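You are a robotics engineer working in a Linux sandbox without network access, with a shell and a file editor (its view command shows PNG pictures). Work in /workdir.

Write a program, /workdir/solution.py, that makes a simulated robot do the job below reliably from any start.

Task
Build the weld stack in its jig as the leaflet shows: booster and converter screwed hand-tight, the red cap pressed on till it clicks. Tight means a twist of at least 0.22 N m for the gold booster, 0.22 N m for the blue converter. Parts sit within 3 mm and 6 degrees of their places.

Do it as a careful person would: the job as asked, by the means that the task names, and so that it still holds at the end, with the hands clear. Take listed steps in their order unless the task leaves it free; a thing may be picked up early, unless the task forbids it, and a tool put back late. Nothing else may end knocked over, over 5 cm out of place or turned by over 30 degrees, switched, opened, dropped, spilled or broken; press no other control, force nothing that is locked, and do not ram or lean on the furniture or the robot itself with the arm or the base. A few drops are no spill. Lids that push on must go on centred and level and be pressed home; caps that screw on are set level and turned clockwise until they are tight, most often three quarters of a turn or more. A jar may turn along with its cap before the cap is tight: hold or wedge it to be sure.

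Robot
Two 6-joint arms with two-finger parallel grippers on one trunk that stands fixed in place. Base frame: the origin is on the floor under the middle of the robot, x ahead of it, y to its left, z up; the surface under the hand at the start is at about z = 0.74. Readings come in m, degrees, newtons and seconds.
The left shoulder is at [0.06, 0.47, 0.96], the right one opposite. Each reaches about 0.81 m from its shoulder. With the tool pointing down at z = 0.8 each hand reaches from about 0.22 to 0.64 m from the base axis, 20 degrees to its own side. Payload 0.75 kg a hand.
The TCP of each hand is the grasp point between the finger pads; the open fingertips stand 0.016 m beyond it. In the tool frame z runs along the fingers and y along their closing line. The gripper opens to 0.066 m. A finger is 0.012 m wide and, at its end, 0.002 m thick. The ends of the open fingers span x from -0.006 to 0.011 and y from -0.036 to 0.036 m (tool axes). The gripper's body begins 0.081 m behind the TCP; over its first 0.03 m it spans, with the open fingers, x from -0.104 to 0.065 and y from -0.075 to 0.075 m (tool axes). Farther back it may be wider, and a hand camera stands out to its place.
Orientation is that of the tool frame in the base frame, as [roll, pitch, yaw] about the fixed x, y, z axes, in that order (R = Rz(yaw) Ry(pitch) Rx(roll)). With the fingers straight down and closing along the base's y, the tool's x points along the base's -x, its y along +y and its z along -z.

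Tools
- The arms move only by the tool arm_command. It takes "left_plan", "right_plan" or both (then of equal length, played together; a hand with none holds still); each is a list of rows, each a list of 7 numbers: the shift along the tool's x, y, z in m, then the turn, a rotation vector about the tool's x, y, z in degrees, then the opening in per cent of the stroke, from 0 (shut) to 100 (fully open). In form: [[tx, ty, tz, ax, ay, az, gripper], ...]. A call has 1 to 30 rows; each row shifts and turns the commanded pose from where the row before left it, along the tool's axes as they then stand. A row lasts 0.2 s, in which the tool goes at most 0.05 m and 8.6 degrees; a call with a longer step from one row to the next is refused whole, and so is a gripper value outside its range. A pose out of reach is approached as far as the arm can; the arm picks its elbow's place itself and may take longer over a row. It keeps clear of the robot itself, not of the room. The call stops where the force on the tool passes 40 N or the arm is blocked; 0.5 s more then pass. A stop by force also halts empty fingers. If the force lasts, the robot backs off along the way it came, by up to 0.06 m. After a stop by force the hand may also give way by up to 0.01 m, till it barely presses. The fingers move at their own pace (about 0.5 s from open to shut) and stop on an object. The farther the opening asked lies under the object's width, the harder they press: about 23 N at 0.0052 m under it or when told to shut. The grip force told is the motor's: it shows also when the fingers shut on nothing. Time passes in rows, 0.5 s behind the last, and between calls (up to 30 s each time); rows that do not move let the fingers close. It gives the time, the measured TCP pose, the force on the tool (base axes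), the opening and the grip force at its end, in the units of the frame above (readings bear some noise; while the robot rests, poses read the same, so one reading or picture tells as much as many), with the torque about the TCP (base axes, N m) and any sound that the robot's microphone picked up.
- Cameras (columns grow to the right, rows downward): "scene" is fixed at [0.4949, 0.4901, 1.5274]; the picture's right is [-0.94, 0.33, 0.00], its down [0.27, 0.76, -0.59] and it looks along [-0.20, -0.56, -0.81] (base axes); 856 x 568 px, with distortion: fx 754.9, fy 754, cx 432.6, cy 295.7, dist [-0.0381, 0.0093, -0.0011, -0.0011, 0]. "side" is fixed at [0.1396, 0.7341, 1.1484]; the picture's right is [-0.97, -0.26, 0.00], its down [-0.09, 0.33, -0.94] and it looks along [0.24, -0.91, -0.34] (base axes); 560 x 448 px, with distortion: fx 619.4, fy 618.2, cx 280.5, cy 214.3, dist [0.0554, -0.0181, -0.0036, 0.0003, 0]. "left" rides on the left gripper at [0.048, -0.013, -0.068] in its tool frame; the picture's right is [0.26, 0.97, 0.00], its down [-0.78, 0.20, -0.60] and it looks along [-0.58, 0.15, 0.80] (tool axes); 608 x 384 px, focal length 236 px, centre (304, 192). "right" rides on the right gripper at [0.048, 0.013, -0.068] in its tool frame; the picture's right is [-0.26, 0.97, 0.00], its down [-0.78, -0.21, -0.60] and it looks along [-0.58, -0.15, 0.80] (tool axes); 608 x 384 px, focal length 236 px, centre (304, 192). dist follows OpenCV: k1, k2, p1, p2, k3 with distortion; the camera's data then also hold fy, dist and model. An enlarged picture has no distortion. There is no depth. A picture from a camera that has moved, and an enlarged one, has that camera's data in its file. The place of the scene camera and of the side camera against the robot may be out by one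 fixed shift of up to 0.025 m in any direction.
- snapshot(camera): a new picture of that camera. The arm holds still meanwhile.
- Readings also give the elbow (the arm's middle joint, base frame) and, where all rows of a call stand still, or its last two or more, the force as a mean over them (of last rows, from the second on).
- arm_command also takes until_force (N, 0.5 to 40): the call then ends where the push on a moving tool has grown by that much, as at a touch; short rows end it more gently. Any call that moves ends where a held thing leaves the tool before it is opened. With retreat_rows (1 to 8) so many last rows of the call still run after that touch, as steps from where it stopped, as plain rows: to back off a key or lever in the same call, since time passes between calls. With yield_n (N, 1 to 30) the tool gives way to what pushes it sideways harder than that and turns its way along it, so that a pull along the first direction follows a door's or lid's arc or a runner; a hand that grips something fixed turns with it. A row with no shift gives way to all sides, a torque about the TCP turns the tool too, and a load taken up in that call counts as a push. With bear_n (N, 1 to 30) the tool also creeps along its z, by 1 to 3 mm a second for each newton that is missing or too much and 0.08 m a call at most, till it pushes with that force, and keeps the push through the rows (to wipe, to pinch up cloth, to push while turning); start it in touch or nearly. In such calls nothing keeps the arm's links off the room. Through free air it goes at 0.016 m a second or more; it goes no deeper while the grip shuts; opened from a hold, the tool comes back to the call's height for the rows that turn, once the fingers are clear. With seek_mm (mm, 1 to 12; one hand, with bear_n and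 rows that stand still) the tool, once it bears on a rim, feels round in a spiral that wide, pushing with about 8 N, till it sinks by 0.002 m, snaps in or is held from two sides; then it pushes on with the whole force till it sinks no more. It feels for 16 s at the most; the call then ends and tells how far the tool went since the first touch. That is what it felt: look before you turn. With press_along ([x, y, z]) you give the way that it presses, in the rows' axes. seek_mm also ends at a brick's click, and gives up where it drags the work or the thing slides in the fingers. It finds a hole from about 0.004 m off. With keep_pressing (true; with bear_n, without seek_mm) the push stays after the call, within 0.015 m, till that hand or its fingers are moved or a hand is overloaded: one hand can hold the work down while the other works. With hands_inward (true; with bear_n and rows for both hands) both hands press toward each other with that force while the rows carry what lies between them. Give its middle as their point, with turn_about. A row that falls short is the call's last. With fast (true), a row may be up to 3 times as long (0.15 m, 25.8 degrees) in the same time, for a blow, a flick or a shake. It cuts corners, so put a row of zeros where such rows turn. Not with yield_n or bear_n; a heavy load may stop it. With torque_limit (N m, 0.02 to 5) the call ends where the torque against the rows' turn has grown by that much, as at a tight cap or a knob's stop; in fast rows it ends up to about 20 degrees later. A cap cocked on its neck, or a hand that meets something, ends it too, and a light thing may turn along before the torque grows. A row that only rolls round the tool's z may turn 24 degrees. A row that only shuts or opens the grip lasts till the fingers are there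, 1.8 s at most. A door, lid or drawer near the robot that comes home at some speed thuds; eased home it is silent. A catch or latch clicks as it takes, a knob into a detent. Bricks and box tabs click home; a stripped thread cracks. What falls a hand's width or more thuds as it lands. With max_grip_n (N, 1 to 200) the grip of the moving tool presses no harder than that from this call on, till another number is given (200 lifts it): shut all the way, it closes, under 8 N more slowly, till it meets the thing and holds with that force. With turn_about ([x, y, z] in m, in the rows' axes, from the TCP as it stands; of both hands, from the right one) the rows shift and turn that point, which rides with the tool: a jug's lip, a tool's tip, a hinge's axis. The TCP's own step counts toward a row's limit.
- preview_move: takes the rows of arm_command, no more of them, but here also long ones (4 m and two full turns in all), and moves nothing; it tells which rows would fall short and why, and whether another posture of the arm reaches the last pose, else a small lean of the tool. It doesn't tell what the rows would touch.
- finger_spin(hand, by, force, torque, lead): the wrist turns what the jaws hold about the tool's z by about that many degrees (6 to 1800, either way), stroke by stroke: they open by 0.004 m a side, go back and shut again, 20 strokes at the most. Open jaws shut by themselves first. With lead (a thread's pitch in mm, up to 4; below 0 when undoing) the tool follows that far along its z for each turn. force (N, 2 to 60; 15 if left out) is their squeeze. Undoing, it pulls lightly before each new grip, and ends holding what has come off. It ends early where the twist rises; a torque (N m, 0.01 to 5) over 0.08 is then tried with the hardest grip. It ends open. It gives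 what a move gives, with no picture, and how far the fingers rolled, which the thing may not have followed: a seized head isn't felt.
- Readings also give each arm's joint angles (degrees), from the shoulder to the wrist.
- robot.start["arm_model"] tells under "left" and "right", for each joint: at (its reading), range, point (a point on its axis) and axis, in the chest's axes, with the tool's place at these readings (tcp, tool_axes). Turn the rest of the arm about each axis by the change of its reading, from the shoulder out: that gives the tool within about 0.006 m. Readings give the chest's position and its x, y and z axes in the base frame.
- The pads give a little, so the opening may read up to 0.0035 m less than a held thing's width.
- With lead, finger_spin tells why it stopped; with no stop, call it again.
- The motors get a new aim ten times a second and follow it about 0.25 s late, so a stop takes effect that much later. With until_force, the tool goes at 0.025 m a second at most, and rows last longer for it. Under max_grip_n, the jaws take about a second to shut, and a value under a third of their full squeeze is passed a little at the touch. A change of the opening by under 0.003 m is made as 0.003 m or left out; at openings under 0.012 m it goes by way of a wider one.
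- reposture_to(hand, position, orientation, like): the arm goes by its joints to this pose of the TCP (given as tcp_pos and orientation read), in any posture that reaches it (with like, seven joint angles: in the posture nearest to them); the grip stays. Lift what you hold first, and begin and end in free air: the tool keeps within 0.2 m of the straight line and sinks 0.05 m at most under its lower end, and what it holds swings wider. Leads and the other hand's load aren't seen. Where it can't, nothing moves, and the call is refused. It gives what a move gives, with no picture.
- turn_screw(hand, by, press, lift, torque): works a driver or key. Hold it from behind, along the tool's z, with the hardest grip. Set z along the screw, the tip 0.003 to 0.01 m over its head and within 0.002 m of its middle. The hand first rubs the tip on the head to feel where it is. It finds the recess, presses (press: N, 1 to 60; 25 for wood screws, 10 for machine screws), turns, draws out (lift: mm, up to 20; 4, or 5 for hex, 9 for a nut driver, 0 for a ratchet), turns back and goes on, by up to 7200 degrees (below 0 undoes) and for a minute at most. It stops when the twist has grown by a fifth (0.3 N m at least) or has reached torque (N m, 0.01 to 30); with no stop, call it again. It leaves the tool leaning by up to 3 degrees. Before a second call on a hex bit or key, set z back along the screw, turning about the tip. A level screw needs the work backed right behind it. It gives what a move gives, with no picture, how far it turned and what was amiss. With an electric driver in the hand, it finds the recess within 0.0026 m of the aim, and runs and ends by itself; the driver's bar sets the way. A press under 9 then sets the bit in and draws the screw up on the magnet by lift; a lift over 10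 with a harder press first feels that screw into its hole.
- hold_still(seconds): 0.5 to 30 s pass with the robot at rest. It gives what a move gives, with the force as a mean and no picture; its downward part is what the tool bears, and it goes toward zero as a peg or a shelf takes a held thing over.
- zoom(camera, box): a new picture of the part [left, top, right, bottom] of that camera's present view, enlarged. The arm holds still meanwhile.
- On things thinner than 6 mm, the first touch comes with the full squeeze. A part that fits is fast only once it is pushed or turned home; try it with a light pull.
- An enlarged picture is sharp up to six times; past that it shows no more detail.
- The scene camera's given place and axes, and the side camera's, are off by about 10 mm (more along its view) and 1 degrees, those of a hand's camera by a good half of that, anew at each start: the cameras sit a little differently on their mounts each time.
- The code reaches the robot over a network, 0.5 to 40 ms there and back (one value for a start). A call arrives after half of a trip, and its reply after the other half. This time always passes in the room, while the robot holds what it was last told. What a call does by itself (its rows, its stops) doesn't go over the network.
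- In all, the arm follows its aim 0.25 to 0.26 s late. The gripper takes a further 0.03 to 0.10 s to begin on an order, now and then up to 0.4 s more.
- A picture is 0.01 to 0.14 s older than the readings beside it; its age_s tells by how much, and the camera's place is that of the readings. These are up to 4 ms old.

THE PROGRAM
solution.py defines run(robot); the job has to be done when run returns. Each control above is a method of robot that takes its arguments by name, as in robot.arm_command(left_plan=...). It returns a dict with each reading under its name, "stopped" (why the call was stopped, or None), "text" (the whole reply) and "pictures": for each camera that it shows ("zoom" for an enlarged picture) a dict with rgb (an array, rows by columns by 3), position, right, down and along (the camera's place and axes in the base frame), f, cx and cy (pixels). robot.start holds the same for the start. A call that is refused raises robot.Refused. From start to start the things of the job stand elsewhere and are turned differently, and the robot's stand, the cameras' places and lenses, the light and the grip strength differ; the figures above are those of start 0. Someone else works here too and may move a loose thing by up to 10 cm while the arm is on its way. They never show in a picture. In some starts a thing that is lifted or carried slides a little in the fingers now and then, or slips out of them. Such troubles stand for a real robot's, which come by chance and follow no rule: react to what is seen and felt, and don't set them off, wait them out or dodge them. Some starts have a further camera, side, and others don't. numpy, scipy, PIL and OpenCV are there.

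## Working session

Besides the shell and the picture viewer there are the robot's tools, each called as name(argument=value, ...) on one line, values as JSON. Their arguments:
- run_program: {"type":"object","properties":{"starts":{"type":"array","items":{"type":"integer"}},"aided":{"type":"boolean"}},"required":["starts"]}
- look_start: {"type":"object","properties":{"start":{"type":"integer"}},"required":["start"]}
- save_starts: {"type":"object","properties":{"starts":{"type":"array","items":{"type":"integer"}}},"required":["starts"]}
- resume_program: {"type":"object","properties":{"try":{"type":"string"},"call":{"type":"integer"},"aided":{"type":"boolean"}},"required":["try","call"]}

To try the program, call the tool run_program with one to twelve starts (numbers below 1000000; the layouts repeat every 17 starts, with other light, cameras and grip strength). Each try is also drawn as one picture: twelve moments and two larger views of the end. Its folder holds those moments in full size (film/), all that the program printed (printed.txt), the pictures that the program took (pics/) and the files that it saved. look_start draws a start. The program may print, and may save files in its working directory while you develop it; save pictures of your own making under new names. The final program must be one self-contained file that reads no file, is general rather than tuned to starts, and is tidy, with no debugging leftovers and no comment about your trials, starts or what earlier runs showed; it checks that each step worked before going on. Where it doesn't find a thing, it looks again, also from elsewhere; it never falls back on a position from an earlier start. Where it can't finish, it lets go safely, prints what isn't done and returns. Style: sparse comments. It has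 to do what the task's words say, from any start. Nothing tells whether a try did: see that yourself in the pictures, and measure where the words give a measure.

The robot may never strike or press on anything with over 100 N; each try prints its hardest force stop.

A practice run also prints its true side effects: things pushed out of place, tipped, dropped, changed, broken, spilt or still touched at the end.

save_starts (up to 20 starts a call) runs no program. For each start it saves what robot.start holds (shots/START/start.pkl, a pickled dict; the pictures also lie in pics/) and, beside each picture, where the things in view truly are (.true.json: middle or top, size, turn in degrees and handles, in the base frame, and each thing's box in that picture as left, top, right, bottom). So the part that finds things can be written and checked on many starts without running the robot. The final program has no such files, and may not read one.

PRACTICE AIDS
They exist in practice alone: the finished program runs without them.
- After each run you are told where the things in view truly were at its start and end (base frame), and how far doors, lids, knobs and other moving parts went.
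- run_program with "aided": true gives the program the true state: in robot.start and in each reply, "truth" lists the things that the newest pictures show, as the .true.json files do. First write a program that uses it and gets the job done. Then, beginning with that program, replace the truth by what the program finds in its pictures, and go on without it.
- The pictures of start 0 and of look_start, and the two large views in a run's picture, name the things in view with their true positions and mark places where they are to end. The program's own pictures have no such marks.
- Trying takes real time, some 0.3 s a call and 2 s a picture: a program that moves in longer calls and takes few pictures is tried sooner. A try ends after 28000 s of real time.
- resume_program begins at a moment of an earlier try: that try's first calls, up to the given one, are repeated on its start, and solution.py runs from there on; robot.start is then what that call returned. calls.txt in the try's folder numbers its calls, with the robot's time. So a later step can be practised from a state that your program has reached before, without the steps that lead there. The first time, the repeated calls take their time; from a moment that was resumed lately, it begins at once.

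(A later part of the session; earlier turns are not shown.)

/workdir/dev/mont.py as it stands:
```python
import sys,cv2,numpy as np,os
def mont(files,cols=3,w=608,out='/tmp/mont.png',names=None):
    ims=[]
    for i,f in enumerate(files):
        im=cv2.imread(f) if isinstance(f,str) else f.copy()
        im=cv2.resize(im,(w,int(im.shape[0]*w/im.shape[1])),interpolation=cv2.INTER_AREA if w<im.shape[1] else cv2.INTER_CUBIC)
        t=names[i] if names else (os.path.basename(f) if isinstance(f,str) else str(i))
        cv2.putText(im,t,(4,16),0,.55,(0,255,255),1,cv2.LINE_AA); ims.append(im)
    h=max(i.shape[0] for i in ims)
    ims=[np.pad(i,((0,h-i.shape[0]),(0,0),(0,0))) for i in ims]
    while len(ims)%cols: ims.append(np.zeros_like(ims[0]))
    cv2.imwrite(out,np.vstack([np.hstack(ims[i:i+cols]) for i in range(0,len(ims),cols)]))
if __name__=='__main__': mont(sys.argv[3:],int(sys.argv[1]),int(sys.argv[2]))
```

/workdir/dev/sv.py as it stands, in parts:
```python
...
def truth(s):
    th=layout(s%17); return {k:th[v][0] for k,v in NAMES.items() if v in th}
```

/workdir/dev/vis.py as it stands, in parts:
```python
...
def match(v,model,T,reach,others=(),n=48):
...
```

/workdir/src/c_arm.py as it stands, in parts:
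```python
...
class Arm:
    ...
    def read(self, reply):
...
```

run_program(starts=[51,53,56,58,59,60,61,62,64,65,66,67], aided=true)

```text
start 51: the program ran to its end; ended at 1531 s after 1183 calls; force stops 0; side effects: none; picture: runs/044_start51/film.png
truly, at the start (base frame, m): silver horn middle [0.361, 0.04, 0.778], turned 89.0 degrees; copper washer middle [0.545, 0.14, 0.756], turned -84.0 degrees; black mounting ring middle [0.323, 0.185, 0.747], turned 24.0 degrees; copper washer middle [0.551, 0.082, 0.756], turned -84.0 degrees; gold booster middle [0.548, -0.131, 0.761], turned -93.0 degrees; blue converter middle [0.45, -0.147, 0.761], turned 111.0 degrees; red dust cap middle [0.361, -0.085, 0.748], turned 89.0 degrees; washer holder middle [0.548, 0.111, 0.749], turned -84.0 degrees; leaflet middle [0.71, -0.041, 0.873], turned -87.0 degrees
truly, at the end (base frame, m): silver horn middle [0.465, -0.01, 0.788], turned 89.0 degrees; copper washer middle [0.465, -0.01, 0.815], turned -83.0 degrees; black mounting ring middle [0.465, -0.009, 0.856], turned 105.0 degrees; copper washer middle [0.465, -0.009, 0.88], turned -112.0 degrees; gold booster middle [0.465, -0.01, 0.854], turned -117.0 degrees; blue converter middle [0.465, -0.01, 0.918], turned -76.0 degrees; red dust cap middle [0.465, -0.01, 0.953], turned -16.0 degrees
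Trouble: the converter isn't where it was
RESULT built
cpu 41 wall 1369

start 53: the program ran to its end; ended at 1651 s after 1291 calls; force stops 0; side effects: none; picture: runs/044_start53/film.png
truly, at the start (base frame, m): silver horn middle [0.416, 0.075, 0.778], turned 109.0 degrees; copper washer middle [0.504, 0.105, 0.756], turned -86.0 degrees; black mounting ring middle [0.374, -0.221, 0.747], turned -81.0 degrees; copper washer middle [0.508, 0.047, 0.756], turned -86.0 degrees; gold booster middle [0.331, 0.079, 0.761], turned -19.0 degrees; blue converter middle [0.373, -0.09, 0.761], turned -54.0 degrees; red dust cap middle [0.485, -0.277, 0.748], turned 32.0 degrees; washer holder middle [0.506, 0.076, 0.749], turned -86.0 degrees; leaflet middle [0.724, -0.139, 0.873], turned -93.0 degrees
truly, at the end (base frame, m): silver horn middle [0.465, -0.11, 0.788], turned 89.0 degrees; copper washer middle [0.465, -0.11, 0.815], turned -69.0 degrees; black mounting ring middle [0.465, -0.109, 0.856], turned -164.0 degrees; copper washer middle [0.466, -0.11, 0.88], turned -83.0 degrees; gold booster middle [0.465, -0.11, 0.854], turned 61.0 degrees; blue converter middle [0.465, -0.11, 0.918], turned -91.0 degrees; red dust cap middle [0.465, -0.11, 0.953], turned -6.0 degrees
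RESULT built
cpu 50 wall 1485

start 56: the program ran to its end; ended at 1624 s after 1268 calls; force stops 0; side effects: none; picture: runs/044_start56/film.png
truly, at the start (base frame, m): silver horn middle [0.295, -0.012, 0.778], turned -139.0 degrees; copper washer middle [0.496, 0.23, 0.756], turned -121.0 degrees; black mounting ring middle [0.375, 0.271, 0.747], turned 139.0 degrees; copper washer middle [0.466, 0.18, 0.756], turned -121.0 degrees; gold booster middle [0.36, -0.202, 0.761], turned 35.0 degrees; blue converter middle [0.295, -0.139, 0.761], turned -174.0 degrees; red dust cap middle [0.513, -0.11, 0.748], turned 55.0 degrees; washer holder middle [0.481, 0.205, 0.749], turned -121.0 degrees; leaflet middle [0.669, -0.029, 0.873], turned -89.0 degrees
truly, at the end (base frame, m): silver horn middle [0.415, -0.01, 0.788], turned 89.0 degrees; copper washer middle [0.415, -0.011, 0.815], turned 177.0 degrees; black mounting ring middle [0.415, -0.01, 0.856], turned 171.0 degrees; copper washer middle [0.416, -0.01, 0.88], turned 175.0 degrees; gold booster middle [0.415, -0.01, 0.854], turned -121.0 degrees; blue converter middle [0.415, -0.01, 0.918], turned -179.0 degrees; red dust cap middle [0.415, -0.01, 0.953], turned 60.0 degrees
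Trouble: the horn isn't where it was
Trouble: the left arm was stopped: stopped (left hand): the held thing left the tool; the commanded pose is now the measured one
RESULT built
cpu 44 wall 1498

start 58: the program ran to its end; ended at 1478 s after 1140 calls; force stops 0; side effects: none; picture: runs/044_start58/film.png
truly, at the start (base frame, m): silver horn middle [0.497, -0.033, 0.778], turned -61.0 degrees; copper washer middle [0.391, 0.185, 0.756], turned -74.0 degrees; black mounting ring middle [0.289, 0.161, 0.747], turned 25.0 degrees; copper washer middle [0.406, 0.129, 0.756], turned -74.0 degrees; gold booster middle [0.431, -0.257, 0.761], turned 25.0 degrees; blue converter middle [0.474, -0.139, 0.761], turned 33.0 degrees; red dust cap middle [0.257, -0.338, 0.748], turned 32.0 degrees; washer holder middle [0.399, 0.157, 0.749], turned -74.0 degrees; leaflet middle [0.654, 0.084, 0.873], turned -91.0 degrees
truly, at the end (base frame, m): silver horn middle [0.415, -0.01, 0.788], turned -91.0 degrees; black mounting ring middle [0.416, -0.01, 0.856], turned 84.0 degrees; gold booster middle [0.415, -0.01, 0.854], turned -149.0 degrees; blue converter middle [0.415, -0.01, 0.918], turned 176.0 degrees; red dust cap middle [0.415, -0.01, 0.953], turned -66.0 degrees
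RESULT built
cpu 44 wall 1347

start 59: the program ran to its end; ended at 1767 s after 1394 calls; force stops 0; side effects: none; picture: runs/044_start59/film.png
truly, at the start (base frame, m): silver horn middle [0.335, 0.103, 0.778], turned 173.0 degrees; copper washer middle [0.465, 0.1, 0.756], turned -85.0 degrees; black mounting ring middle [0.35, -0.049, 0.747], turned 147.0 degrees; copper washer middle [0.471, 0.042, 0.756], turned -85.0 degrees; gold booster middle [0.576, -0.104, 0.761], turned 120.0 degrees; blue converter middle [0.29, -0.144, 0.761], turned 125.0 degrees; red dust cap middle [0.305, -0.246, 0.748], turned 32.0 degrees; washer holder middle [0.468, 0.071, 0.749], turned -85.0 degrees; leaflet middle [0.733, -0.12, 0.873], turned -90.0 degrees
truly, at the end (base frame, m): silver horn middle [0.465, -0.16, 0.788], turned 89.0 degrees; copper washer middle [0.465, -0.16, 0.815], turned -43.0 degrees; black mounting ring middle [0.466, -0.16, 0.856], turned 84.0 degrees; copper washer middle [0.465, -0.16, 0.88], turned -86.0 degrees; gold booster middle [0.465, -0.16, 0.854], turned -162.0 degrees; blue converter middle [0.465, -0.16, 0.918], turned -125.0 degrees; red dust cap middle [0.465, -0.16, 0.953], turned -63.0 degrees
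Trouble: the right arm was stopped: stopped (right hand): the held thing left the tool; the commanded pose is now the measured one
RESULT built
cpu 52 wall 1557

start 60: the program ran to its end; ended at 1423 s after 1186 calls; force stops 0; side effects: none; picture: runs/044_start60/film.png
truly, at the start (base frame, m): silver horn middle [0.343, -0.035, 0.778], turned -10.0 degrees; copper washer middle [0.436, 0.059, 0.756], turned -64.0 degrees; black mounting ring middle [0.313, 0.105, 0.747], turned 68.0 degrees; copper washer middle [0.462, 0.006, 0.756], turned -64.0 degrees; gold booster middle [0.597, -0.435, 0.761], turned 138.0 degrees; blue converter middle [0.575, -0.156, 0.761], turned 48.0 degrees; red dust cap middle [0.393, -0.448, 0.748], turned -61.0 degrees; washer holder middle [0.449, 0.032, 0.749], turned -64.0 degrees; leaflet middle [0.734, -0.16, 0.873], turned -90.0 degrees
truly, at the end (base frame, m): silver horn middle [0.465, -0.16, 0.789], turned 90.0 degrees; copper washer middle [0.416, 0.064, 0.752], turned -45.0 degrees; black mounting ring middle [0.313, 0.105, 0.747], turned 68.0 degrees; copper washer middle [0.461, 0.007, 0.756], turned -64.0 degrees; gold booster middle [0.597, -0.435, 0.761], turned 138.0 degrees; blue converter middle [0.529, -0.321, 0.777], turned -146.0 degrees; red dust cap middle [0.393, -0.448, 0.748], turned -61.0 degrees
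Trouble: the first washer isn't between the fingers
Trouble: the first washer isn't between the fingers
Trouble: the first washer isn't where it was
Trouble: the second washer isn't to be seen
Trouble: the second washer isn't to be seen
Trouble: the second washer isn't to be seen
Trouble: the second washer isn't to be seen
Trouble: the second washer isn't to be seen
RESULT failed the second washer isn't to be seen
cpu 74 wall 967

start 61: the program ran to its end; ended at 1628 s after 1261 calls; force stops 0; side effects: none; picture: runs/044_start61/film.png
truly, at the start (base frame, m): silver horn middle [0.347, -0.022, 0.778], turned 133.0 degrees; copper washer middle [0.551, 0.15, 0.756], turned -72.0 degrees; black mounting ring middle [0.344, 0.117, 0.747], turned 55.0 degrees; copper washer middle [0.568, 0.094, 0.756], turned -72.0 degrees; gold booster middle [0.415, -0.285, 0.761], turned -106.0 degrees; blue converter middle [0.572, -0.207, 0.761], turned -116.0 degrees; red dust cap middle [0.36, -0.17, 0.748], turned -32.0 degrees; washer holder middle [0.56, 0.122, 0.749], turned -72.0 degrees; leaflet middle [0.725, -0.013, 0.873], turned -88.0 degrees
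truly, at the end (base frame, m): silver horn middle [0.465, -0.11, 0.788], turned 89.0 degrees; copper washer middle [0.465, -0.11, 0.815], turned -44.0 degrees; black mounting ring middle [0.465, -0.11, 0.856], turned -5.0 degrees; copper washer middle [0.466, -0.11, 0.88], turned -134.0 degrees; gold booster middle [0.465, -0.11, 0.854], turned -9.0 degrees; blue converter middle [0.465, -0.11, 0.918], turned 144.0 degrees; red dust cap middle [0.465, -0.11, 0.953], turned 28.0 degrees
Trouble: the booster isn't between the fingers
RESULT built
cpu 48 wall 1446

start 62: the program ran to its end; ended at 1716 s after 1353 calls; force stops 0; side effects: none; picture: runs/044_start62/film.png
truly, at the start (base frame, m): silver horn middle [0.466, 0.306, 0.778], turned -34.0 degrees; copper washer middle [0.626, 0.204, 0.756], turned -98.0 degrees; black mounting ring middle [0.304, 0.096, 0.747], turned 81.0 degrees; copper washer middle [0.617, 0.146, 0.756], turned -98.0 degrees; gold booster middle [0.495, -0.149, 0.761], turned 66.0 degrees; blue converter middle [0.315, -0.129, 0.761], turned -177.0 degrees; red dust cap middle [0.427, -0.11, 0.748], turned -177.0 degrees; washer holder middle [0.621, 0.175, 0.749], turned -98.0 degrees
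truly, at the end (base frame, m): silver horn middle [0.465, -0.01, 0.788], turned -91.0 degrees; copper washer middle [0.465, -0.01, 0.815], turned -111.0 degrees; black mounting ring middle [0.465, -0.01, 0.856], turned 135.0 degrees; copper washer middle [0.465, -0.01, 0.88], turned -112.0 degrees; gold booster middle [0.465, -0.01, 0.854], turned -66.0 degrees; blue converter middle [0.465, -0.01, 0.918], turned 174.0 degrees; red dust cap middle [0.465, -0.01, 0.953], turned -137.0 degrees
Trouble: the converter isn't between the fingers
RESULT built
cpu 56 wall 1506

start 64: the program ran to its end; ended at 1630 s after 1300 calls; force stops 0; side effects: none; picture: runs/044_start64/film.png
truly, at the start (base frame, m): silver horn middle [0.348, 0.033, 0.778], turned 169.0 degrees; copper washer middle [0.441, 0.171, 0.756], turned -90.0 degrees; black mounting ring middle [0.574, -0.037, 0.747], turned -54.0 degrees; copper washer middle [0.441, 0.113, 0.756], turned -90.0 degrees; gold booster middle [0.307, -0.188, 0.761], turned 88.0 degrees; blue converter middle [0.393, -0.161, 0.761], turned 162.0 degrees; red dust cap middle [0.556, -0.126, 0.748], turned 26.0 degrees; washer holder middle [0.441, 0.142, 0.749], turned -90.0 degrees
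truly, at the end (base frame, m): silver horn middle [0.465, -0.109, 0.788], turned 90.0 degrees; copper washer middle [0.465, -0.109, 0.815], turned -41.0 degrees; black mounting ring middle [0.466, -0.109, 0.856], turned -58.0 degrees; copper washer middle [0.464, -0.109, 0.88], turned -173.0 degrees; gold booster middle [0.465, -0.109, 0.854], turned -175.0 degrees; blue converter middle [0.465, -0.109, 0.918], turned -112.0 degrees; red dust cap middle [0.465, -0.109, 0.953], turned -12.0 degrees
RESULT built
cpu 48 wall 1501

start 65: the program ran to its end; ended at 1750 s after 1408 calls; force stops 0; side effects: none; picture: runs/044_start65/film.png
truly, at the start (base frame, m): silver horn middle [0.33, -0.057, 0.778], turned 50.0 degrees; copper washer middle [0.465, 0.253, 0.756], turned -126.0 degrees; black mounting ring middle [0.335, 0.049, 0.747], turned 98.0 degrees; copper washer middle [0.431, 0.207, 0.756], turned -126.0 degrees; gold booster middle [0.289, -0.282, 0.761], turned -139.0 degrees; blue converter middle [0.575, -0.101, 0.761], turned -95.0 degrees; red dust cap middle [0.557, 0.096, 0.748], turned -77.0 degrees; washer holder middle [0.448, 0.23, 0.749], turned -126.0 degrees; leaflet middle [0.734, -0.01, 0.873], turned -90.0 degrees
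truly, at the end (base frame, m): silver horn middle [0.465, -0.01, 0.788], turned -91.0 degrees; copper washer middle [0.465, -0.01, 0.815], turned 146.0 degrees; black mounting ring middle [0.465, -0.01, 0.856], turned 46.0 degrees; copper washer middle [0.465, -0.01, 0.88], turned 157.0 degrees; gold booster middle [0.465, -0.01, 0.854], turned -91.0 degrees; blue converter middle [0.465, -0.01, 0.918], turned -163.0 degrees; red dust cap middle [0.465, -0.01, 0.953], turned -90.0 degrees
Trouble: the horn isn't where it was
RESULT built
cpu 52 wall 1608

start 66: the program ran to its end; ended at 1639 s after 1296 calls; force stops 0; side effects: none; picture: runs/044_start66/film.png
truly, at the start (base frame, m): silver horn middle [0.36, 0.105, 0.778], turned 164.0 degrees; copper washer middle [0.56, 0.158, 0.756], turned -97.0 degrees; black mounting ring middle [0.387, 0.221, 0.747], turned 178.0 degrees; copper washer middle [0.553, 0.101, 0.756], turned -97.0 degrees; gold booster middle [0.385, -0.384, 0.761], turned -118.0 degrees; blue converter middle [0.608, -0.14, 0.761], turned 36.0 degrees; red dust cap middle [0.484, -0.353, 0.748], turned 85.0 degrees; washer holder middle [0.557, 0.129, 0.749], turned -97.0 degrees
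truly, at the end (base frame, m): silver horn middle [0.515, -0.06, 0.788], turned 89.0 degrees; copper washer middle [0.514, -0.06, 0.815], turned -152.0 degrees; black mounting ring middle [0.515, -0.059, 0.856], turned 176.0 degrees; copper washer middle [0.515, -0.06, 0.88], turned -156.0 degrees; gold booster middle [0.515, -0.06, 0.854], turned -125.0 degrees; blue converter middle [0.515, -0.06, 0.918], turned -162.0 degrees; red dust cap middle [0.515, -0.06, 0.953], turned -170.0 degrees
Trouble: the converter isn't where it was
RESULT built
cpu 46 wall 1479

start 67: the program ran to its end; ended at 1915 s after 1527 calls; force stops 0; side effects: none; picture: runs/044_start67/film.png
truly, at the start (base frame, m): silver horn middle [0.496, 0.246, 0.778], turned -123.0 degrees; copper washer middle [0.498, 0.125, 0.756], turned -79.0 degrees; black mounting ring middle [0.262, 0.202, 0.747], turned 10.0 degrees; copper washer middle [0.508, 0.068, 0.756], turned -79.0 degrees; gold booster middle [0.288, -0.086, 0.761], turned -125.0 degrees; blue converter middle [0.518, -0.161, 0.761], turned 146.0 degrees; red dust cap middle [0.405, -0.215, 0.748], turned -134.0 degrees; washer holder middle [0.503, 0.096, 0.749], turned -79.0 degrees; leaflet middle [0.676, -0.116, 0.873], turned -90.0 degrees
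truly, at the end (base frame, m): silver horn middle [0.415, -0.06, 0.788], turned 90.0 degrees; copper washer middle [0.416, -0.06, 0.815], turned -137.0 degrees; black mounting ring middle [0.415, -0.06, 0.856], turned -15.0 degrees; copper washer middle [0.414, -0.06, 0.88], turned -119.0 degrees; gold booster middle [0.415, -0.06, 0.854], turned -158.0 degrees; blue converter middle [0.213, -0.038, 0.761], turned 124.0 degrees; red dust cap middle [0.405, -0.215, 0.748], turned -134.0 degrees
Trouble: the left arm was stopped: stopped (left hand): the held thing left the tool; the commanded pose is now the measured one
Trouble: the right arm was stopped: stopped (right hand): the held thing left the tool; the commanded pose is now the measured one
Trouble: the converter doesn't sit on the booster
Trouble: no hand can get the converter to the stack from where it lies
Trouble: no hand can get the converter to the stack from where it lies
Trouble: no hand can get the converter to the stack from where it lies
Trouble: no hand can get the converter to the stack from where it lies
Trouble: no hand can get the converter to the stack from where it lies
Trouble: no hand can get the converter to the stack from where it lies
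RESULT failed no hand can get the converter to the stack from where it lies
cpu 105 wall 1677
```

```bash
cd /workdir
cat > dev/trb.py <<'E'
import sys,re
run,s=sys.argv[1:3]; which=[int(x) for x in sys.argv[3:]]
d=f'/workdir/runs/{run}_start{s}'
L=open(d+'/detail.txt').read().splitlines(); T=open(d+'/truth.txt').read().splitlines()
c=lambda l:int(re.match(r'\[(\d+)',l)[1]) if re.match(r'\[(\d+)',l) else -1
n=0
for i,l in enumerate(L):
    if 'TROUBLE' in l:
        n+=1
        if which and n not in which: continue
        j=max([k for k in range(i) if re.search(r'\] +(plan|aside|screw)',L[k])],default=0)
        print('---',s,n)
        name=re.search(r'(horn|washer|booster|ring|converter|cap)',L[j]); name=name[1] if name else 'booster'
        for x in L[j:i+1][:1]+[x for x in L[j+1:i+1] if not re.search('glide|sink|unmoved',x)][-7:]: print(x[:150])
        tt=[t for t in T if name in t and 'holder' not in t]
        print('   ',' '.join(re.sub(r'[a-z ,]+',' ',t) for t in [t for t in tt if c(t)<=c(l)][-4:]+[t for t in tt if c(l)<c(t)<c(l)+14][-2:]))
E
for a in "56 2" "59" "60 1 2 3" 61 62 "67 1 2 3"; do python3 dev/trb.py 044 $a; done; grep -h HEARD runs/044*/log.txt | grep -v snap
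```

```text
--- 56 2
[614 781s] plan ring cost 1.7 take 1.6 left 18 0 True [ 0.4206 -0.0107  0.8483] [0. 0. 1.]
[618 786s] before ring | ring 0.71
[618 786s]   moved by [ 0.5336 -0.0992 -0.7875] colour 0.88
[635 808s] short -0.4 miss [-0.8 -2.2  0.4  0.   0.3  0.3]
[638 811s]   opening 52.0 for 54.0
[639 814s]   opening 52.0 for 54.0
[640 815s] TROUBLE the left arm was stopped: stopped (left hand): the held thing left the tool; the commanded pose is now the measured one
    [1] (0.375 0.271 0.747) 139.0 0 [637] (0.376 0.269 0.747) 140.0 0 [639] (0.376 0.269 0.787) 140.0 1 [640] (0.391 0.248 0.747) 138.0 0
--- 59 1
[871 1079s] plan converter cost 1.5 take 0.9 right 46 0 True [ 0.4673 -0.1584  0.8808] [0. 0. 1.]
[875 1084s] before converter | converter 0.71
[875 1084s]   moved by [ 0.7895 -0.4623 -0.884 ] colour 0.7945205479452054
[892 1106s] short 0.0 miss [ 0.4  1.8 -0.   0.3 -0.1  0.3]
[895 1109s]   opening 41.4 for 42.0
[896 1112s]   opening 41.4 for 42.0
[897 1113s] HEARD thud
[898 1113s] TROUBLE the right arm was stopped: stopped (right hand): the held thing left the tool; the commanded pose is now the measured one
    [895] (0.291 -0.144 0.761) 35.0 90 [896] (0.29 -0.145 0.799) 34.0 90 [897] (0.333 -0.121 0.767) 48.0 88 [898] (0.391 -0.205 0.761) 9.0 90 [899] (0.39 -0.205 0.761) 9.0 90
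--- 60 1
[279 327s] plan first washer cost 1.6 take 1.4 right 25 0 True [ 0.4643 -0.1679  0.8137] [0. 0. 1.]
[283 332s] before first washer | first washer 0.61
[283 332s]   moved by [ 2.6465 -1.4602 -1.461 ] colour 0.96
[300 355s] short -0.3 miss [ 0.2 -0.1  0.3 -0.2  0.1 -0.1]
[302 357s]   opening 0.0 for 30.0
[302 357s] TROUBLE the first washer isn't between the fingers
    [1] (0.436 0.059 0.756) -64.0 0 [1] (0.462 0.006 0.756) -64.0 0 [302] (0.438 0.058 0.756) -82.0 0 [302] (0.462 0.006 0.756) -65.0 0
--- 60 2
[315 373s] plan first washer cost 2.0 take 1.8 right 25 0 True [ 0.4643 -0.1679  0.8137] [0. 0. 1.]
[319 378s] before first washer | first washer 0.63
[319 378s]   moved by [ 0.9966 -0.3728 -0.0426] colour 0.96
[337 402s] short -0.9 miss [ 1.8  0.3  0.9 -0.   0.3  0. ]
[339 404s]   opening 0.0 for 30.0
[339 404s] TROUBLE the first washer isn't between the fingers
    [302] (0.438 0.058 0.756) -82.0 0 [302] (0.462 0.006 0.756) -65.0 0 [339] (0.416 0.064 0.752) -45.0 19 [339] (0.461 0.007 0.756) -64.0 0
--- 60 3
[352 420s] plan first washer cost 2.0 take 1.8 right 25 0 True [ 0.4643 -0.1679  0.8137] [0. 0. 1.]
[356 425s] before first washer | first washer 0.39
[356 425s]   moved by [-0.1948  3.3995  0.5862] colour 0.16
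[356 425s] TROUBLE the first washer isn't where it was
    [302] (0.438 0.058 0.756) -82.0 0 [302] (0.462 0.006 0.756) -65.0 0 [339] (0.416 0.064 0.752) -45.0 19 [339] (0.461 0.007 0.756) -64.0 0
--- 61 1
[264 304s] plan booster cost 3.7 take 1.0 right 68 0 False [ 0.558 -0.368  0.74 ] [0. 0. 1.]
[268 311s] before booster | booster 0.71
[268 311s]   moved by [-0.0966 -0.488  -0.2452] colour 0.6597938144329897
[285 333s] short 0.2 miss [ 0.8  0.4 -0.2 -0.1  0.4 -0.1]
[288 336s]   opening 33.0 for 34.0
[289 339s] stopped stopped in row 11 (right hand): the held thing left the tool; the commanded pose is now the measured one
[289 339s]   opening 0.0 for 34.0
[289 339s] TROUBLE the booster isn't between the fingers
    [1] (0.415 -0.285 0.761) -106.0 101 [287] (0.416 -0.286 0.761) -112.0 101 [288] (0.416 -0.286 0.761) -111.0 101 [289] (0.37 -0.279 0.761) 162.0 101 [290] (0.366 -0.278 0.761) 161.0 101
--- 62 1
[819 1027s] plan converter cost 3.5 take 0.1 right 80 0 False [ 0.306  -0.345   0.7607] [0. 1. 0.]
[823 1034s] before converter | converter 0.70
[823 1034s]   moved by [ 0.3422 -0.2891 -0.3077] colour 0.7534246575342466
[839 1054s] short -0.3 miss [ 0.8 -1.3  0.3  0.   0.5  0.1]
[842 1057s]   opening 41.3 for 42.0
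[843 1059s] stopped stopped in row 8 (right hand): the held thing left the tool; the commanded pose is now the measured one
[843 1059s]   opening 0.0 for 42.0
[843 1059s] TROUBLE the converter isn't between the fingers
    [1] (0.315 -0.129 0.761) -177.0 90 [841] (0.315 -0.13 0.761) -88.0 90 [843] (0.317 -0.126 0.761) 93.0 90
--- 67 1
[772 966s] plan ring cost 2.3 take 2.2 left 32 0 True [ 0.4188 -0.0642  0.8483] [0. 0. 1.]
[776 973s] before ring | ring 0.75
[776 973s]   moved by [-1.2156 -1.9619 -3.8538] colour 0.6
[794 995s] short 1.0 miss [-0.   0.4 -1.  -0.4  0.2  0. ]
[797 998s]   opening 52.9 for 54.0
[798 1001s]   opening 52.9 for 54.0
[799 1002s] HEARD thud
[799 1002s] TROUBLE the left arm was stopped: stopped (left hand): the held thing left the tool; the commanded pose is now the measured one
    [1] (0.262 0.202 0.747) 10.0 0 [798] (0.263 0.202 0.786) 10.0 0 [799] (0.36 0.097 0.747) 55.0 0
--- 67 2
[1121 1377s] plan converter cost 0.7 take 0.2 right 46 0 True [ 0.4188 -0.0642  0.8808] [0. 0. 1.]
[1125 1382s] before converter | converter 0.72
[1125 1382s]   moved by [ 1.0807 -3.2897 -0.0455] colour 0.7945205479452054
[1142 1404s] short 0.2 miss [-0.1 -0.4 -0.2  0.1  0.2  0. ]
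[1145 1407s]   opening 40.8 for 42.0
[1146 1409s]   opening 40.8 for 42.0
[1147 1411s] TROUBLE the right arm was stopped: stopped (right hand): the held thing left the tool; the commanded pose is now the measured one
    [1114] (0.258 -0.358 0.761) 45.0 90 [1144] (0.257 -0.359 0.761) 44.0 90 [1146] (0.257 -0.359 0.8) 44.0 90 [1147] (0.34 -0.305 0.761) 77.0 90
--- 67 3
[1170 1439s] plan converter cost 1.3 take 0.7 right 46 0 True [ 0.4188 -0.0642  0.8808] [0. 0. 1.]
[1438 1774s] at [ 0.8  0.1 11.3] [-2.77 -1.64 -2.37]
[1438 1774s] miss 0.7
[1445 1784s] at [ 2.1 -0.2  8.3] [ 1.43 -0.31  0.94]
[1445 1784s] at [ 2.1 -0.2  8.3] [ 1.43 -0.31  0.94]
[1447 1786s] HEARD thud, thud
[1456 1798s] gauge converter | horn 0.00 first washer 0.00 booster 0.66 ring 0.66 second washer 0.56 converter 0.43 ; horn 0.00 first washer 0.00 boos
[1456 1798s] TROUBLE the converter doesn't sit on the booster
    [1443] (0.41 -0.06 0.93) -136.0 2 [1444] (0.41 -0.06 0.93) -136.0 1 [1447] (0.212 0.009 0.779) -55.0 34 [1448] (0.213 -0.038 0.761) 124.0 90
[897 1113s] HEARD thud
[799 1002s] HEARD thud
[1447 1786s] HEARD thud, thud
```

```bash
cd /workdir && awk '{c=substr($1,2)+0} c>1195&&c<1460' runs/044_start67/log.txt | sed 's/horn 0.00 first washer 0.00//g' | cut -c1-190 | head -48; python3 dev/mont.py 2 800 $(ls runs/044_start67/dbg/*gauge* | awk -F/ '$4>"1195"' | sed -n '1,2p;5,6p')
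```

```text
[1198 1475s] short 0.4 miss [-0.   0.5 -0.4 -0.1 -1.2 -0.5]
[1208 1487s] held converter | converter 0.78
[1208 1487s] in hand moved [ 0.5 -0.9 -0.1 -0.2 -0.3  0.2]
[1212 1489s] gauge converter | horn 0.18 first washer 0.01 booster 0.47 ring 0.40 second washer 0.38 converter 0.26 ;  booster 0.00 ring 0.00 second washer 0.00 converter 0.77
[1212 1489s] trim [ 1.1 -0.2  1.6] cams [array([-0.7,  0.3,  0.2]), array([-0.6,  1.5, -0.8])]
[1224 1506s] at [-1.3  0.2 11.4] [-2.72 -1.84 -2.6 ]
[1228 1508s] gauge converter | horn 0.30 first washer 0.29 booster 0.45 ring 0.42 second washer 0.23 converter 0.29 ;  booster 0.10 ring 0.02 second washer 0.00 converter 0.78
[1228 1508s] trim [ 1.2 -0.9  2.4] cams [array([-0.4,  0.4,  0.1]), array([ 0.2,  0.6, -0.8])]
[1228 1508s] at [-1.5 -0.6 12.1] [-2.59 -1.94 -1.13]
[1228 1508s] miss 1.3
[1234 1513s] held converter | converter 0.76
[1234 1513s] in hand moved [-0.  -0.  -0.  -0.1 -0.   0.1]
[1246 1528s] at [-0.3 -0.  12.6] [-4.71 -3.29 -3.38]
[1250 1530s] gauge converter | horn 0.28 first washer 0.39 booster 0.44 ring 0.43 second washer 0.30 converter 0.30 ;  booster 0.10 ring 0.00 second washer 0.12 converter 0.78
[1250 1530s] trim [ 0.8 -0.8  2.2] cams [array([-0.4,  0.4, -0. ]), array([ 0.3, -0.2,  0.3])]
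[1250 1530s] at [ 0.2  0.2 12.5] [-3.76 -2.71 -2.95]
[1250 1530s] miss 0.6
[1256 1538s] at [ 1.1 -0.1 11.8] [-0.03 -1.78  0.65]
[1256 1538s] at [ 1.1 -0.1 11.8] [-0.03 -1.78  0.65]
[1262 1542s] held converter | converter 0.76
[1262 1542s] in hand moved [ 0.  -0.  -0.1 -0.  -0.1  0.1]
[1275 1559s] at [-0.2  0.1 12.1] [-3.84 -3.24 -1.69]
[1279 1561s] gauge converter | horn 0.25 first washer 0.41 booster 0.38 ring 0.38 second washer 0.34 converter 0.28 ;  booster 0.06 ring 0.01 second washer 0.09 converter 0.78
[1279 1561s] trim [ 2.  -0.   2.8] cams [array([-0.6,  0. ,  0.1]), array([-1.2,  0.8,  0.1])]
[1279 1561s] at [ 1.6 -0.3 12.6] [-3.37 -2.56 -1.62]
[1279 1561s] miss 2.0
[1284 1565s] held converter | converter 0.77
[1284 1565s] in hand moved [-0.  0. -0. -0. -0.  0.]
[1297 1582s] at [-0.6 -0.2 12.6] [-4.74 -3.65 -1.43]
[1301 1584s] gauge converter | horn 0.22 first washer 0.23 booster 0.34 ring 0.33 second washer 0.18 converter 0.26 ;  booster 0.09 ring 0.01 second washer 0.13 converter 0.78
[1301 1584s] trim [2.2 0.6 2. ] cams [array([-0.3,  0.1,  0. ]), array([-0.5, -0.5,  0.6])]
[1301 1584s] at [ 0.5 -0.1 11.7] [-4.14 -2.91 -1.82]
[1301 1584s] miss 0.9
[1305 1590s] at [ 1.4  0.1 11.7] [-0.92 -1.57  1.39]
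[1305 1590s] at [ 1.4  0.1 11.7] [-0.92 -1.57  1.39]
[1312 1595s] held converter | converter 0.76
[1312 1595s] in hand moved [ 0.   0.  -0.1  0.  -0.1 -0. ]
[1325 1611s] at [-0.2 -0.3 12.4] [-1.77 -0.99 -2.31]
[1329 1613s] gauge converter | horn 0.24 first washer 0.26 booster 0.30 ring 0.36 second washer 0.19 converter 0.29 ;  booster 0.08 ring 0.00 second washer 0.02 converter 0.78
[1329 1613s] trim [1.9 1.2 1.6] cams [array([-0.2,  0. ,  0. ]), array([-0. , -0.3,  0.7])]
[1329 1613s] at [ 0.   0.2 11.5] [-1.46 -0.73 -2.28]
[1329 1613s] miss 0.6
[1332 1617s] at [ 0.2  0.7 11.3] [-0.2  -1.73  0.9 ]
[1333 1634s] at [ 2.7  2.  11. ] [0.14 0.75 6.55]
[1339 1639s] held converter | converter 0.74
[1339 1639s] in hand moved [-0.1  0.  -0.1 -0.1  0.6  0.1]
[1351 1653s] at [-0.4  0.3 12.6] [ 0.7   0.09 -1.45]
[1355 1655s] gauge converter | horn 0.24 first washer 0.29 booster 0.28 ring 0.33 second washer 0.23 converter 0.29 ;  booster 0.12 ring 0.00 second washer 0.14 converter 0.76
```

View /tmp/mont.png

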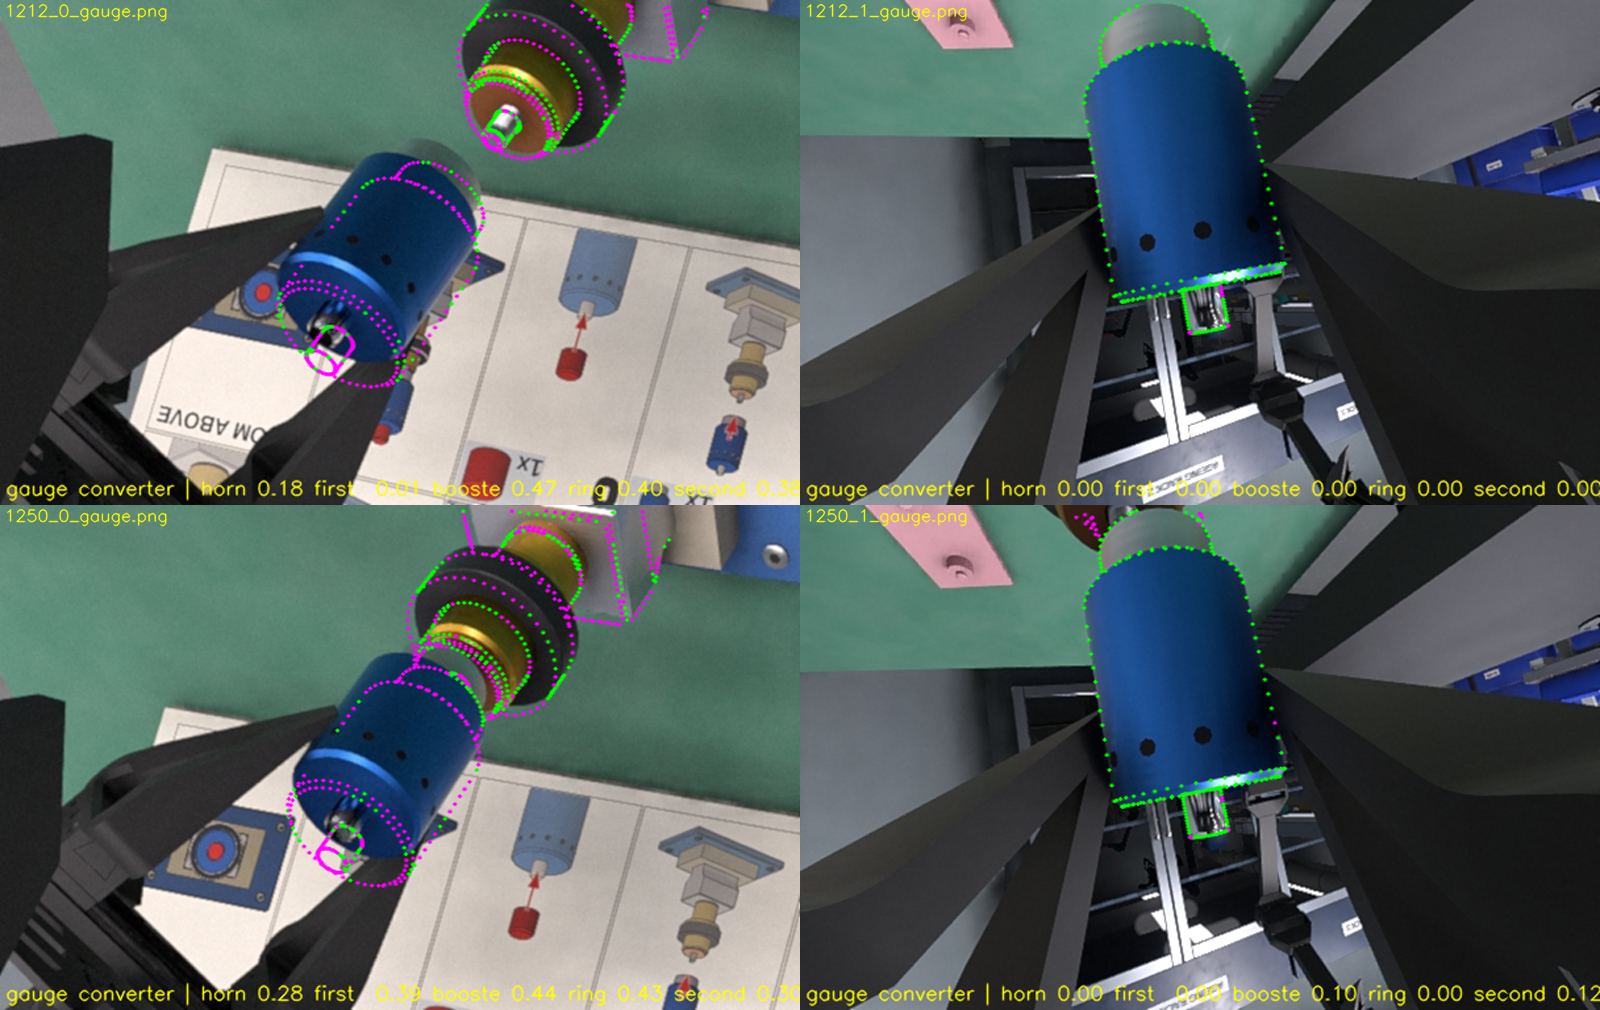

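```bash
cd /workdir && cat > dev/side.py <<'E'
import sys,glob,re
for d in sorted(glob.glob(f'/workdir/runs/{sys.argv[1]}_start*')):
    L=open(d+'/log.txt').read().splitlines(); out=[]; seen=set()
    for i,l in enumerate(L):
        if 'gauge' in l and 'in hand' in L[i-1]:
            n=re.search(r'gauge (.*) \|',l)[1]
            a,b=[[float(x) for x in re.findall(r'\d\.\d\d',p)] for p in l.split('|')[1].split(';')]
            tr=re.search(r'trim \[(.*?)\]',L[i+1]); cam=re.search(r'array\(\[(.*?)\]',L[i+1])
            tries=0
            for x in L[i:]:
                if 'CHECKP' in x or 'TROUBLE' in x: break
                tries+=bool(re.search(r'\] miss',x))
            out.append(f"{n[:3]} {max(a[:-1])*100:.0f}/{a[-1]*100:.0f} t{sum(float(x)**2 for x in tr[1].split())**.5 if tr else -1:.1f} x{tries}")
    print(d[-3:],' | '.join(out))
E
python3 dev/side.py 044; for s in 60 67; do grep -h "^\[[0-9]* [0-9]*s\] \(right\|left\|chi\|fingers\)" runs/044_start$s/log.txt; done; grep -h "fingers" runs/044*/log.txt | awk '{printf $NF" "}'; cd runs/044_start60/dbg; python3 /workdir/dev/mont.py 2 800 0283_0_before.png 0319_0_before.png *fingers*
```

```text
t51 hor 78/64 t0.3 x2 | fir 72/58 t0.6 x1 | boo 73/67 t0.8 x1 | rin 74/70 t1.7 x1 | sec 74/54 t1.9 x1 | con 70/71 t1.0 x1 | cap 70/65 t1.1 x1
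t53 hor 78/65 t0.5 x2 | fir 67/63 t0.8 x1 | boo 75/76 t0.5 x1 | rin 75/71 t0.4 x1 | sec 74/61 t1.9 x2 | con 77/78 t0.7 x1 | cap 75/65 t0.7 x1
t56 hor 80/69 t0.3 x1 | fir 69/44 t0.2 x1 | boo 73/68 t0.8 x1 | rin 72/69 t0.8 x1 | sec 77/51 t0.4 x2 | con 72/56 t1.2 x1 | cap 72/69 t1.4 x1
t58 hor 82/65 t0.2 x1 | fir 69/54 t1.0 x1 | boo 75/71 t0.6 x1 | rin 71/62 t2.4 x1 | sec 72/46 t2.4 x1 | con 73/69 t0.8 x1 | cap 75/68 t1.4 x1
t59 hor 79/60 t0.7 x1 | fir 72/64 t0.9 x1 | boo 74/74 t0.6 x1 | rin 71/75 t1.3 x1 | sec 76/59 t1.2 x1 | con 76/78 t1.2 x1 | cap 77/67 t1.8 x1
t60 hor 79/69 t3.3 x2
t61 hor 79/69 t0.3 x1 | fir 62/56 t0.1 x1 | boo 72/72 t0.6 x1 | rin 74/71 t1.2 x1 | sec 74/57 t1.6 x1 | con 74/55 t0.8 x1 | cap 76/0 t1.4 x2
t62 hor 81/71 t0.7 x1 | fir 72/54 t0.2 x1 | boo 73/72 t0.4 x1 | rin 72/65 t0.7 x1 | sec 74/58 t1.0 x1 | con 73/72 t1.0 x2 | cap 73/64 t1.4 x2
t64 hor 78/66 t0.2 x1 | fir 67/60 t0.8 x1 | boo 74/71 t1.0 x2 | rin 73/73 t0.8 x1 | sec 75/65 t1.4 x4 | con 76/75 t0.6 x1 | cap 75/65 t1.2 x1
t65 hor 81/65 t0.4 x1 | fir 68/54 t0.2 x1 | boo 74/70 t0.6 x1 | rin 74/72 t0.4 x1 | sec 73/54 t0.4 x2 | con 74/68 t1.0 x1 | cap 74/62 t0.8 x6
t66 hor 81/66 t0.2 x1 | fir 65/60 t0.2 x1 | boo 75/71 t0.8 x1 | rin 72/64 t0.4 x2 | sec 72/60 t1.0 x2 | con 73/75 t1.2 x1 | cap 74/67 t1.9 x1
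t67 hor 34/30 t1.7 x4 | fir 68/42 t1.4 x3 | boo 72/63 t1.5 x1 | rin 73/64 t0.4 x1 | sec 71/36 t1.3 x4 | con 47/26 t2.0 x9
[8 9s] fingers | fingertips 0.67
[10 10s] fingers | fingertips 0.82
[68 79s] right [-0.47  0.82 -0.33 -2.22  1.78  1.06] [-4.8 -2.5  6.6] [-0.23  0.98 -0.48] [ 0.6  4.2 -1.3]
[68 79s] left [-0.08  0.03 -0.24  1.79 -1.09 -1.98] [ 8.1 -0.7 -1.9] [-0.09  0.08  0.12] [-0.6 -4.2  0.2]
[68 79s] chi [5.1, 0.3, 1.4, 1.6, 2.1, 1.4, 5.3, 7.6, 3.8, 3.8, 3.5, 0.3, 0.7, 0.8, 1.0, 0.9, 1.3, 0.5, 0.5]
[8 7s] fingers | fingertips 0.52
[10 9s] fingers | fingertips 0.66
[65 80s] right [-1.    0.53  0.18  1.44 -0.33 -2.6 ] [ 1.1 -0.9 11.6] [-0.76  0.09  0.66] [2.3 1.5 2.1]
[65 80s] left [ 0.51 -0.56 -0.08 -1.47 -1.13  0.22] [  4.4  -0.1 -10.4] [0.69 0.82 0.43] [-2.3 -1.5 -4.6]
[65 80s] chi [84.3, 26.7, 1.9, 0.9, 2.0, 1.6, 3.3, 3.8, 2.6, 2.7, 2.9, 1.7, 2.5, 2.6, 4.1, 3.8, 2.5, 2.5, 3.1]
0.81 0.82 0.81 0.81 0.81 0.81 0.80 0.82 0.80 0.82 0.67 0.82 fingers fingers 0.82 0.80 fingers 0.81 0.82 fingers 0.82 0.82 0.81 0.77 0.82 0.82 0.52 0.66 
```

View /tmp/mont.png

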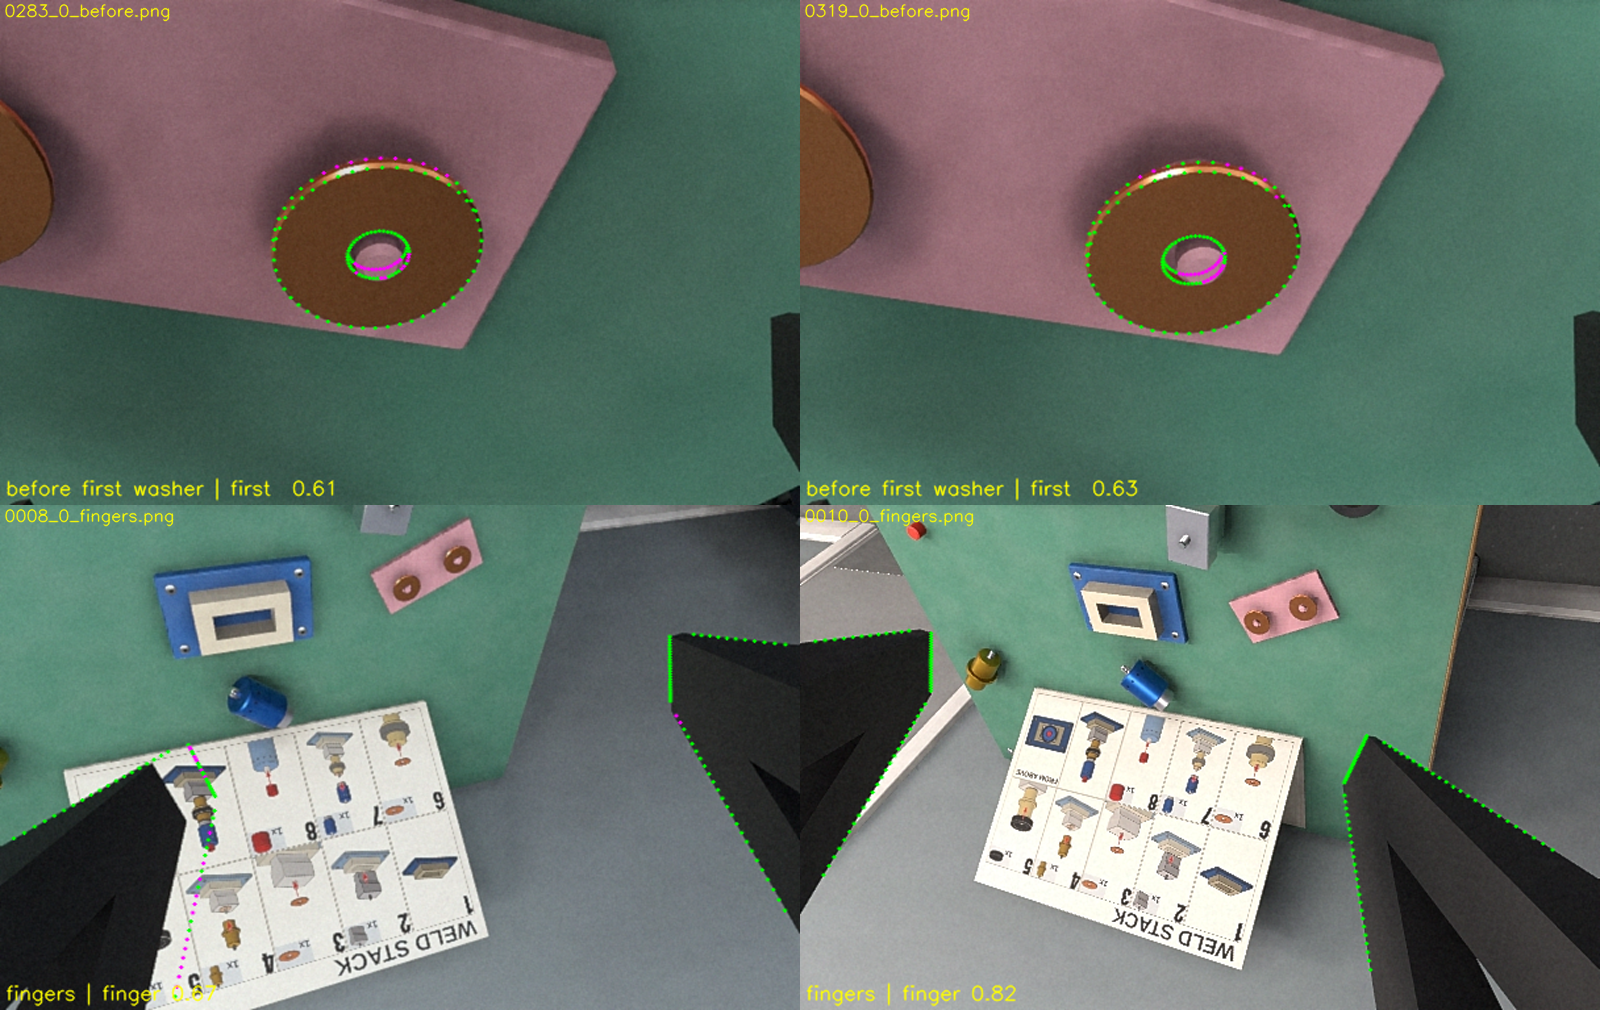

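```bash
cd /workdir && ls runs/044_start60/pics | head -8; cat runs/044_start60/pics/*zoom.json 2>/dev/null | head -c 900; echo; head -12 runs/044_start60/calls.txt | cut -c1-160; cd runs/044_start67/dbg; python3 /workdir/dev/mont.py 2 600 *fingers* ../../044_start65/dbg/*fingers*
```

```text
000_left.json
000_left.png
000_right.json
000_right.png
000_scene.json
000_scene.png
000_side.json
000_side.png
{"position": [0.0659, -0.2245, 1.2977], "right": [-0.0976, 0.9239, 0.3699], "down": [0.6288, -0.231, 0.7425], "along": [0.7715, 0.3051, -0.5584], "f": 492.5, "cx": 309.2, "cy": 228.6, "age_s": 0.103}{"position": [0.0666, 0.2264, 1.2967], "right": [0.0983, 0.9231, -0.3719], "down": [0.6296, 0.2316, 0.7416], "along": [0.7707, -0.3071, -0.5583], "f": 477.7, "cx": 308.1, "cy": 221.4, "age_s": 0.104}{"position": [0.2454, -0.2766, 1.0404], "right": [-0.4736, 0.872, 0.1237], "down": [0.4369, 0.1107, 0.8926], "along": [0.7647, 0.4769, -0.4334], "f": 411.4, "cx": 305.7, "cy": 335.1, "age_s": 0.083}{"position": [0.3344, -0.2957, 0.9819], "right": [-0.6168, 0.7744, 0.1404], "down": [0.3878, 0.144, 0.9104], "along": [0.6849, 0.6161, -0.3891], "f": 437.3, "cx": 304.9, "cy": 356.2, "age_s": 0.101}{"position": [0.3232, -0.1332, 0.9636], "right": [0.3549, 0.9251, 0.1353], "down": [0.4341, -0.2912, 0.852
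1 0.8 s reposture_to
2 1.7 s arm_command
3 3.9 s reposture_to
4 4.6 s reposture_to
5 5.5 s arm_command
6 7.6 s reposture_to
7 8.6 s hold_still
8 8.6 s zoom
9 10.0 s hold_still
10 10.0 s zoom
11 11.3 s hold_still
12 11.4 s snapshot
```

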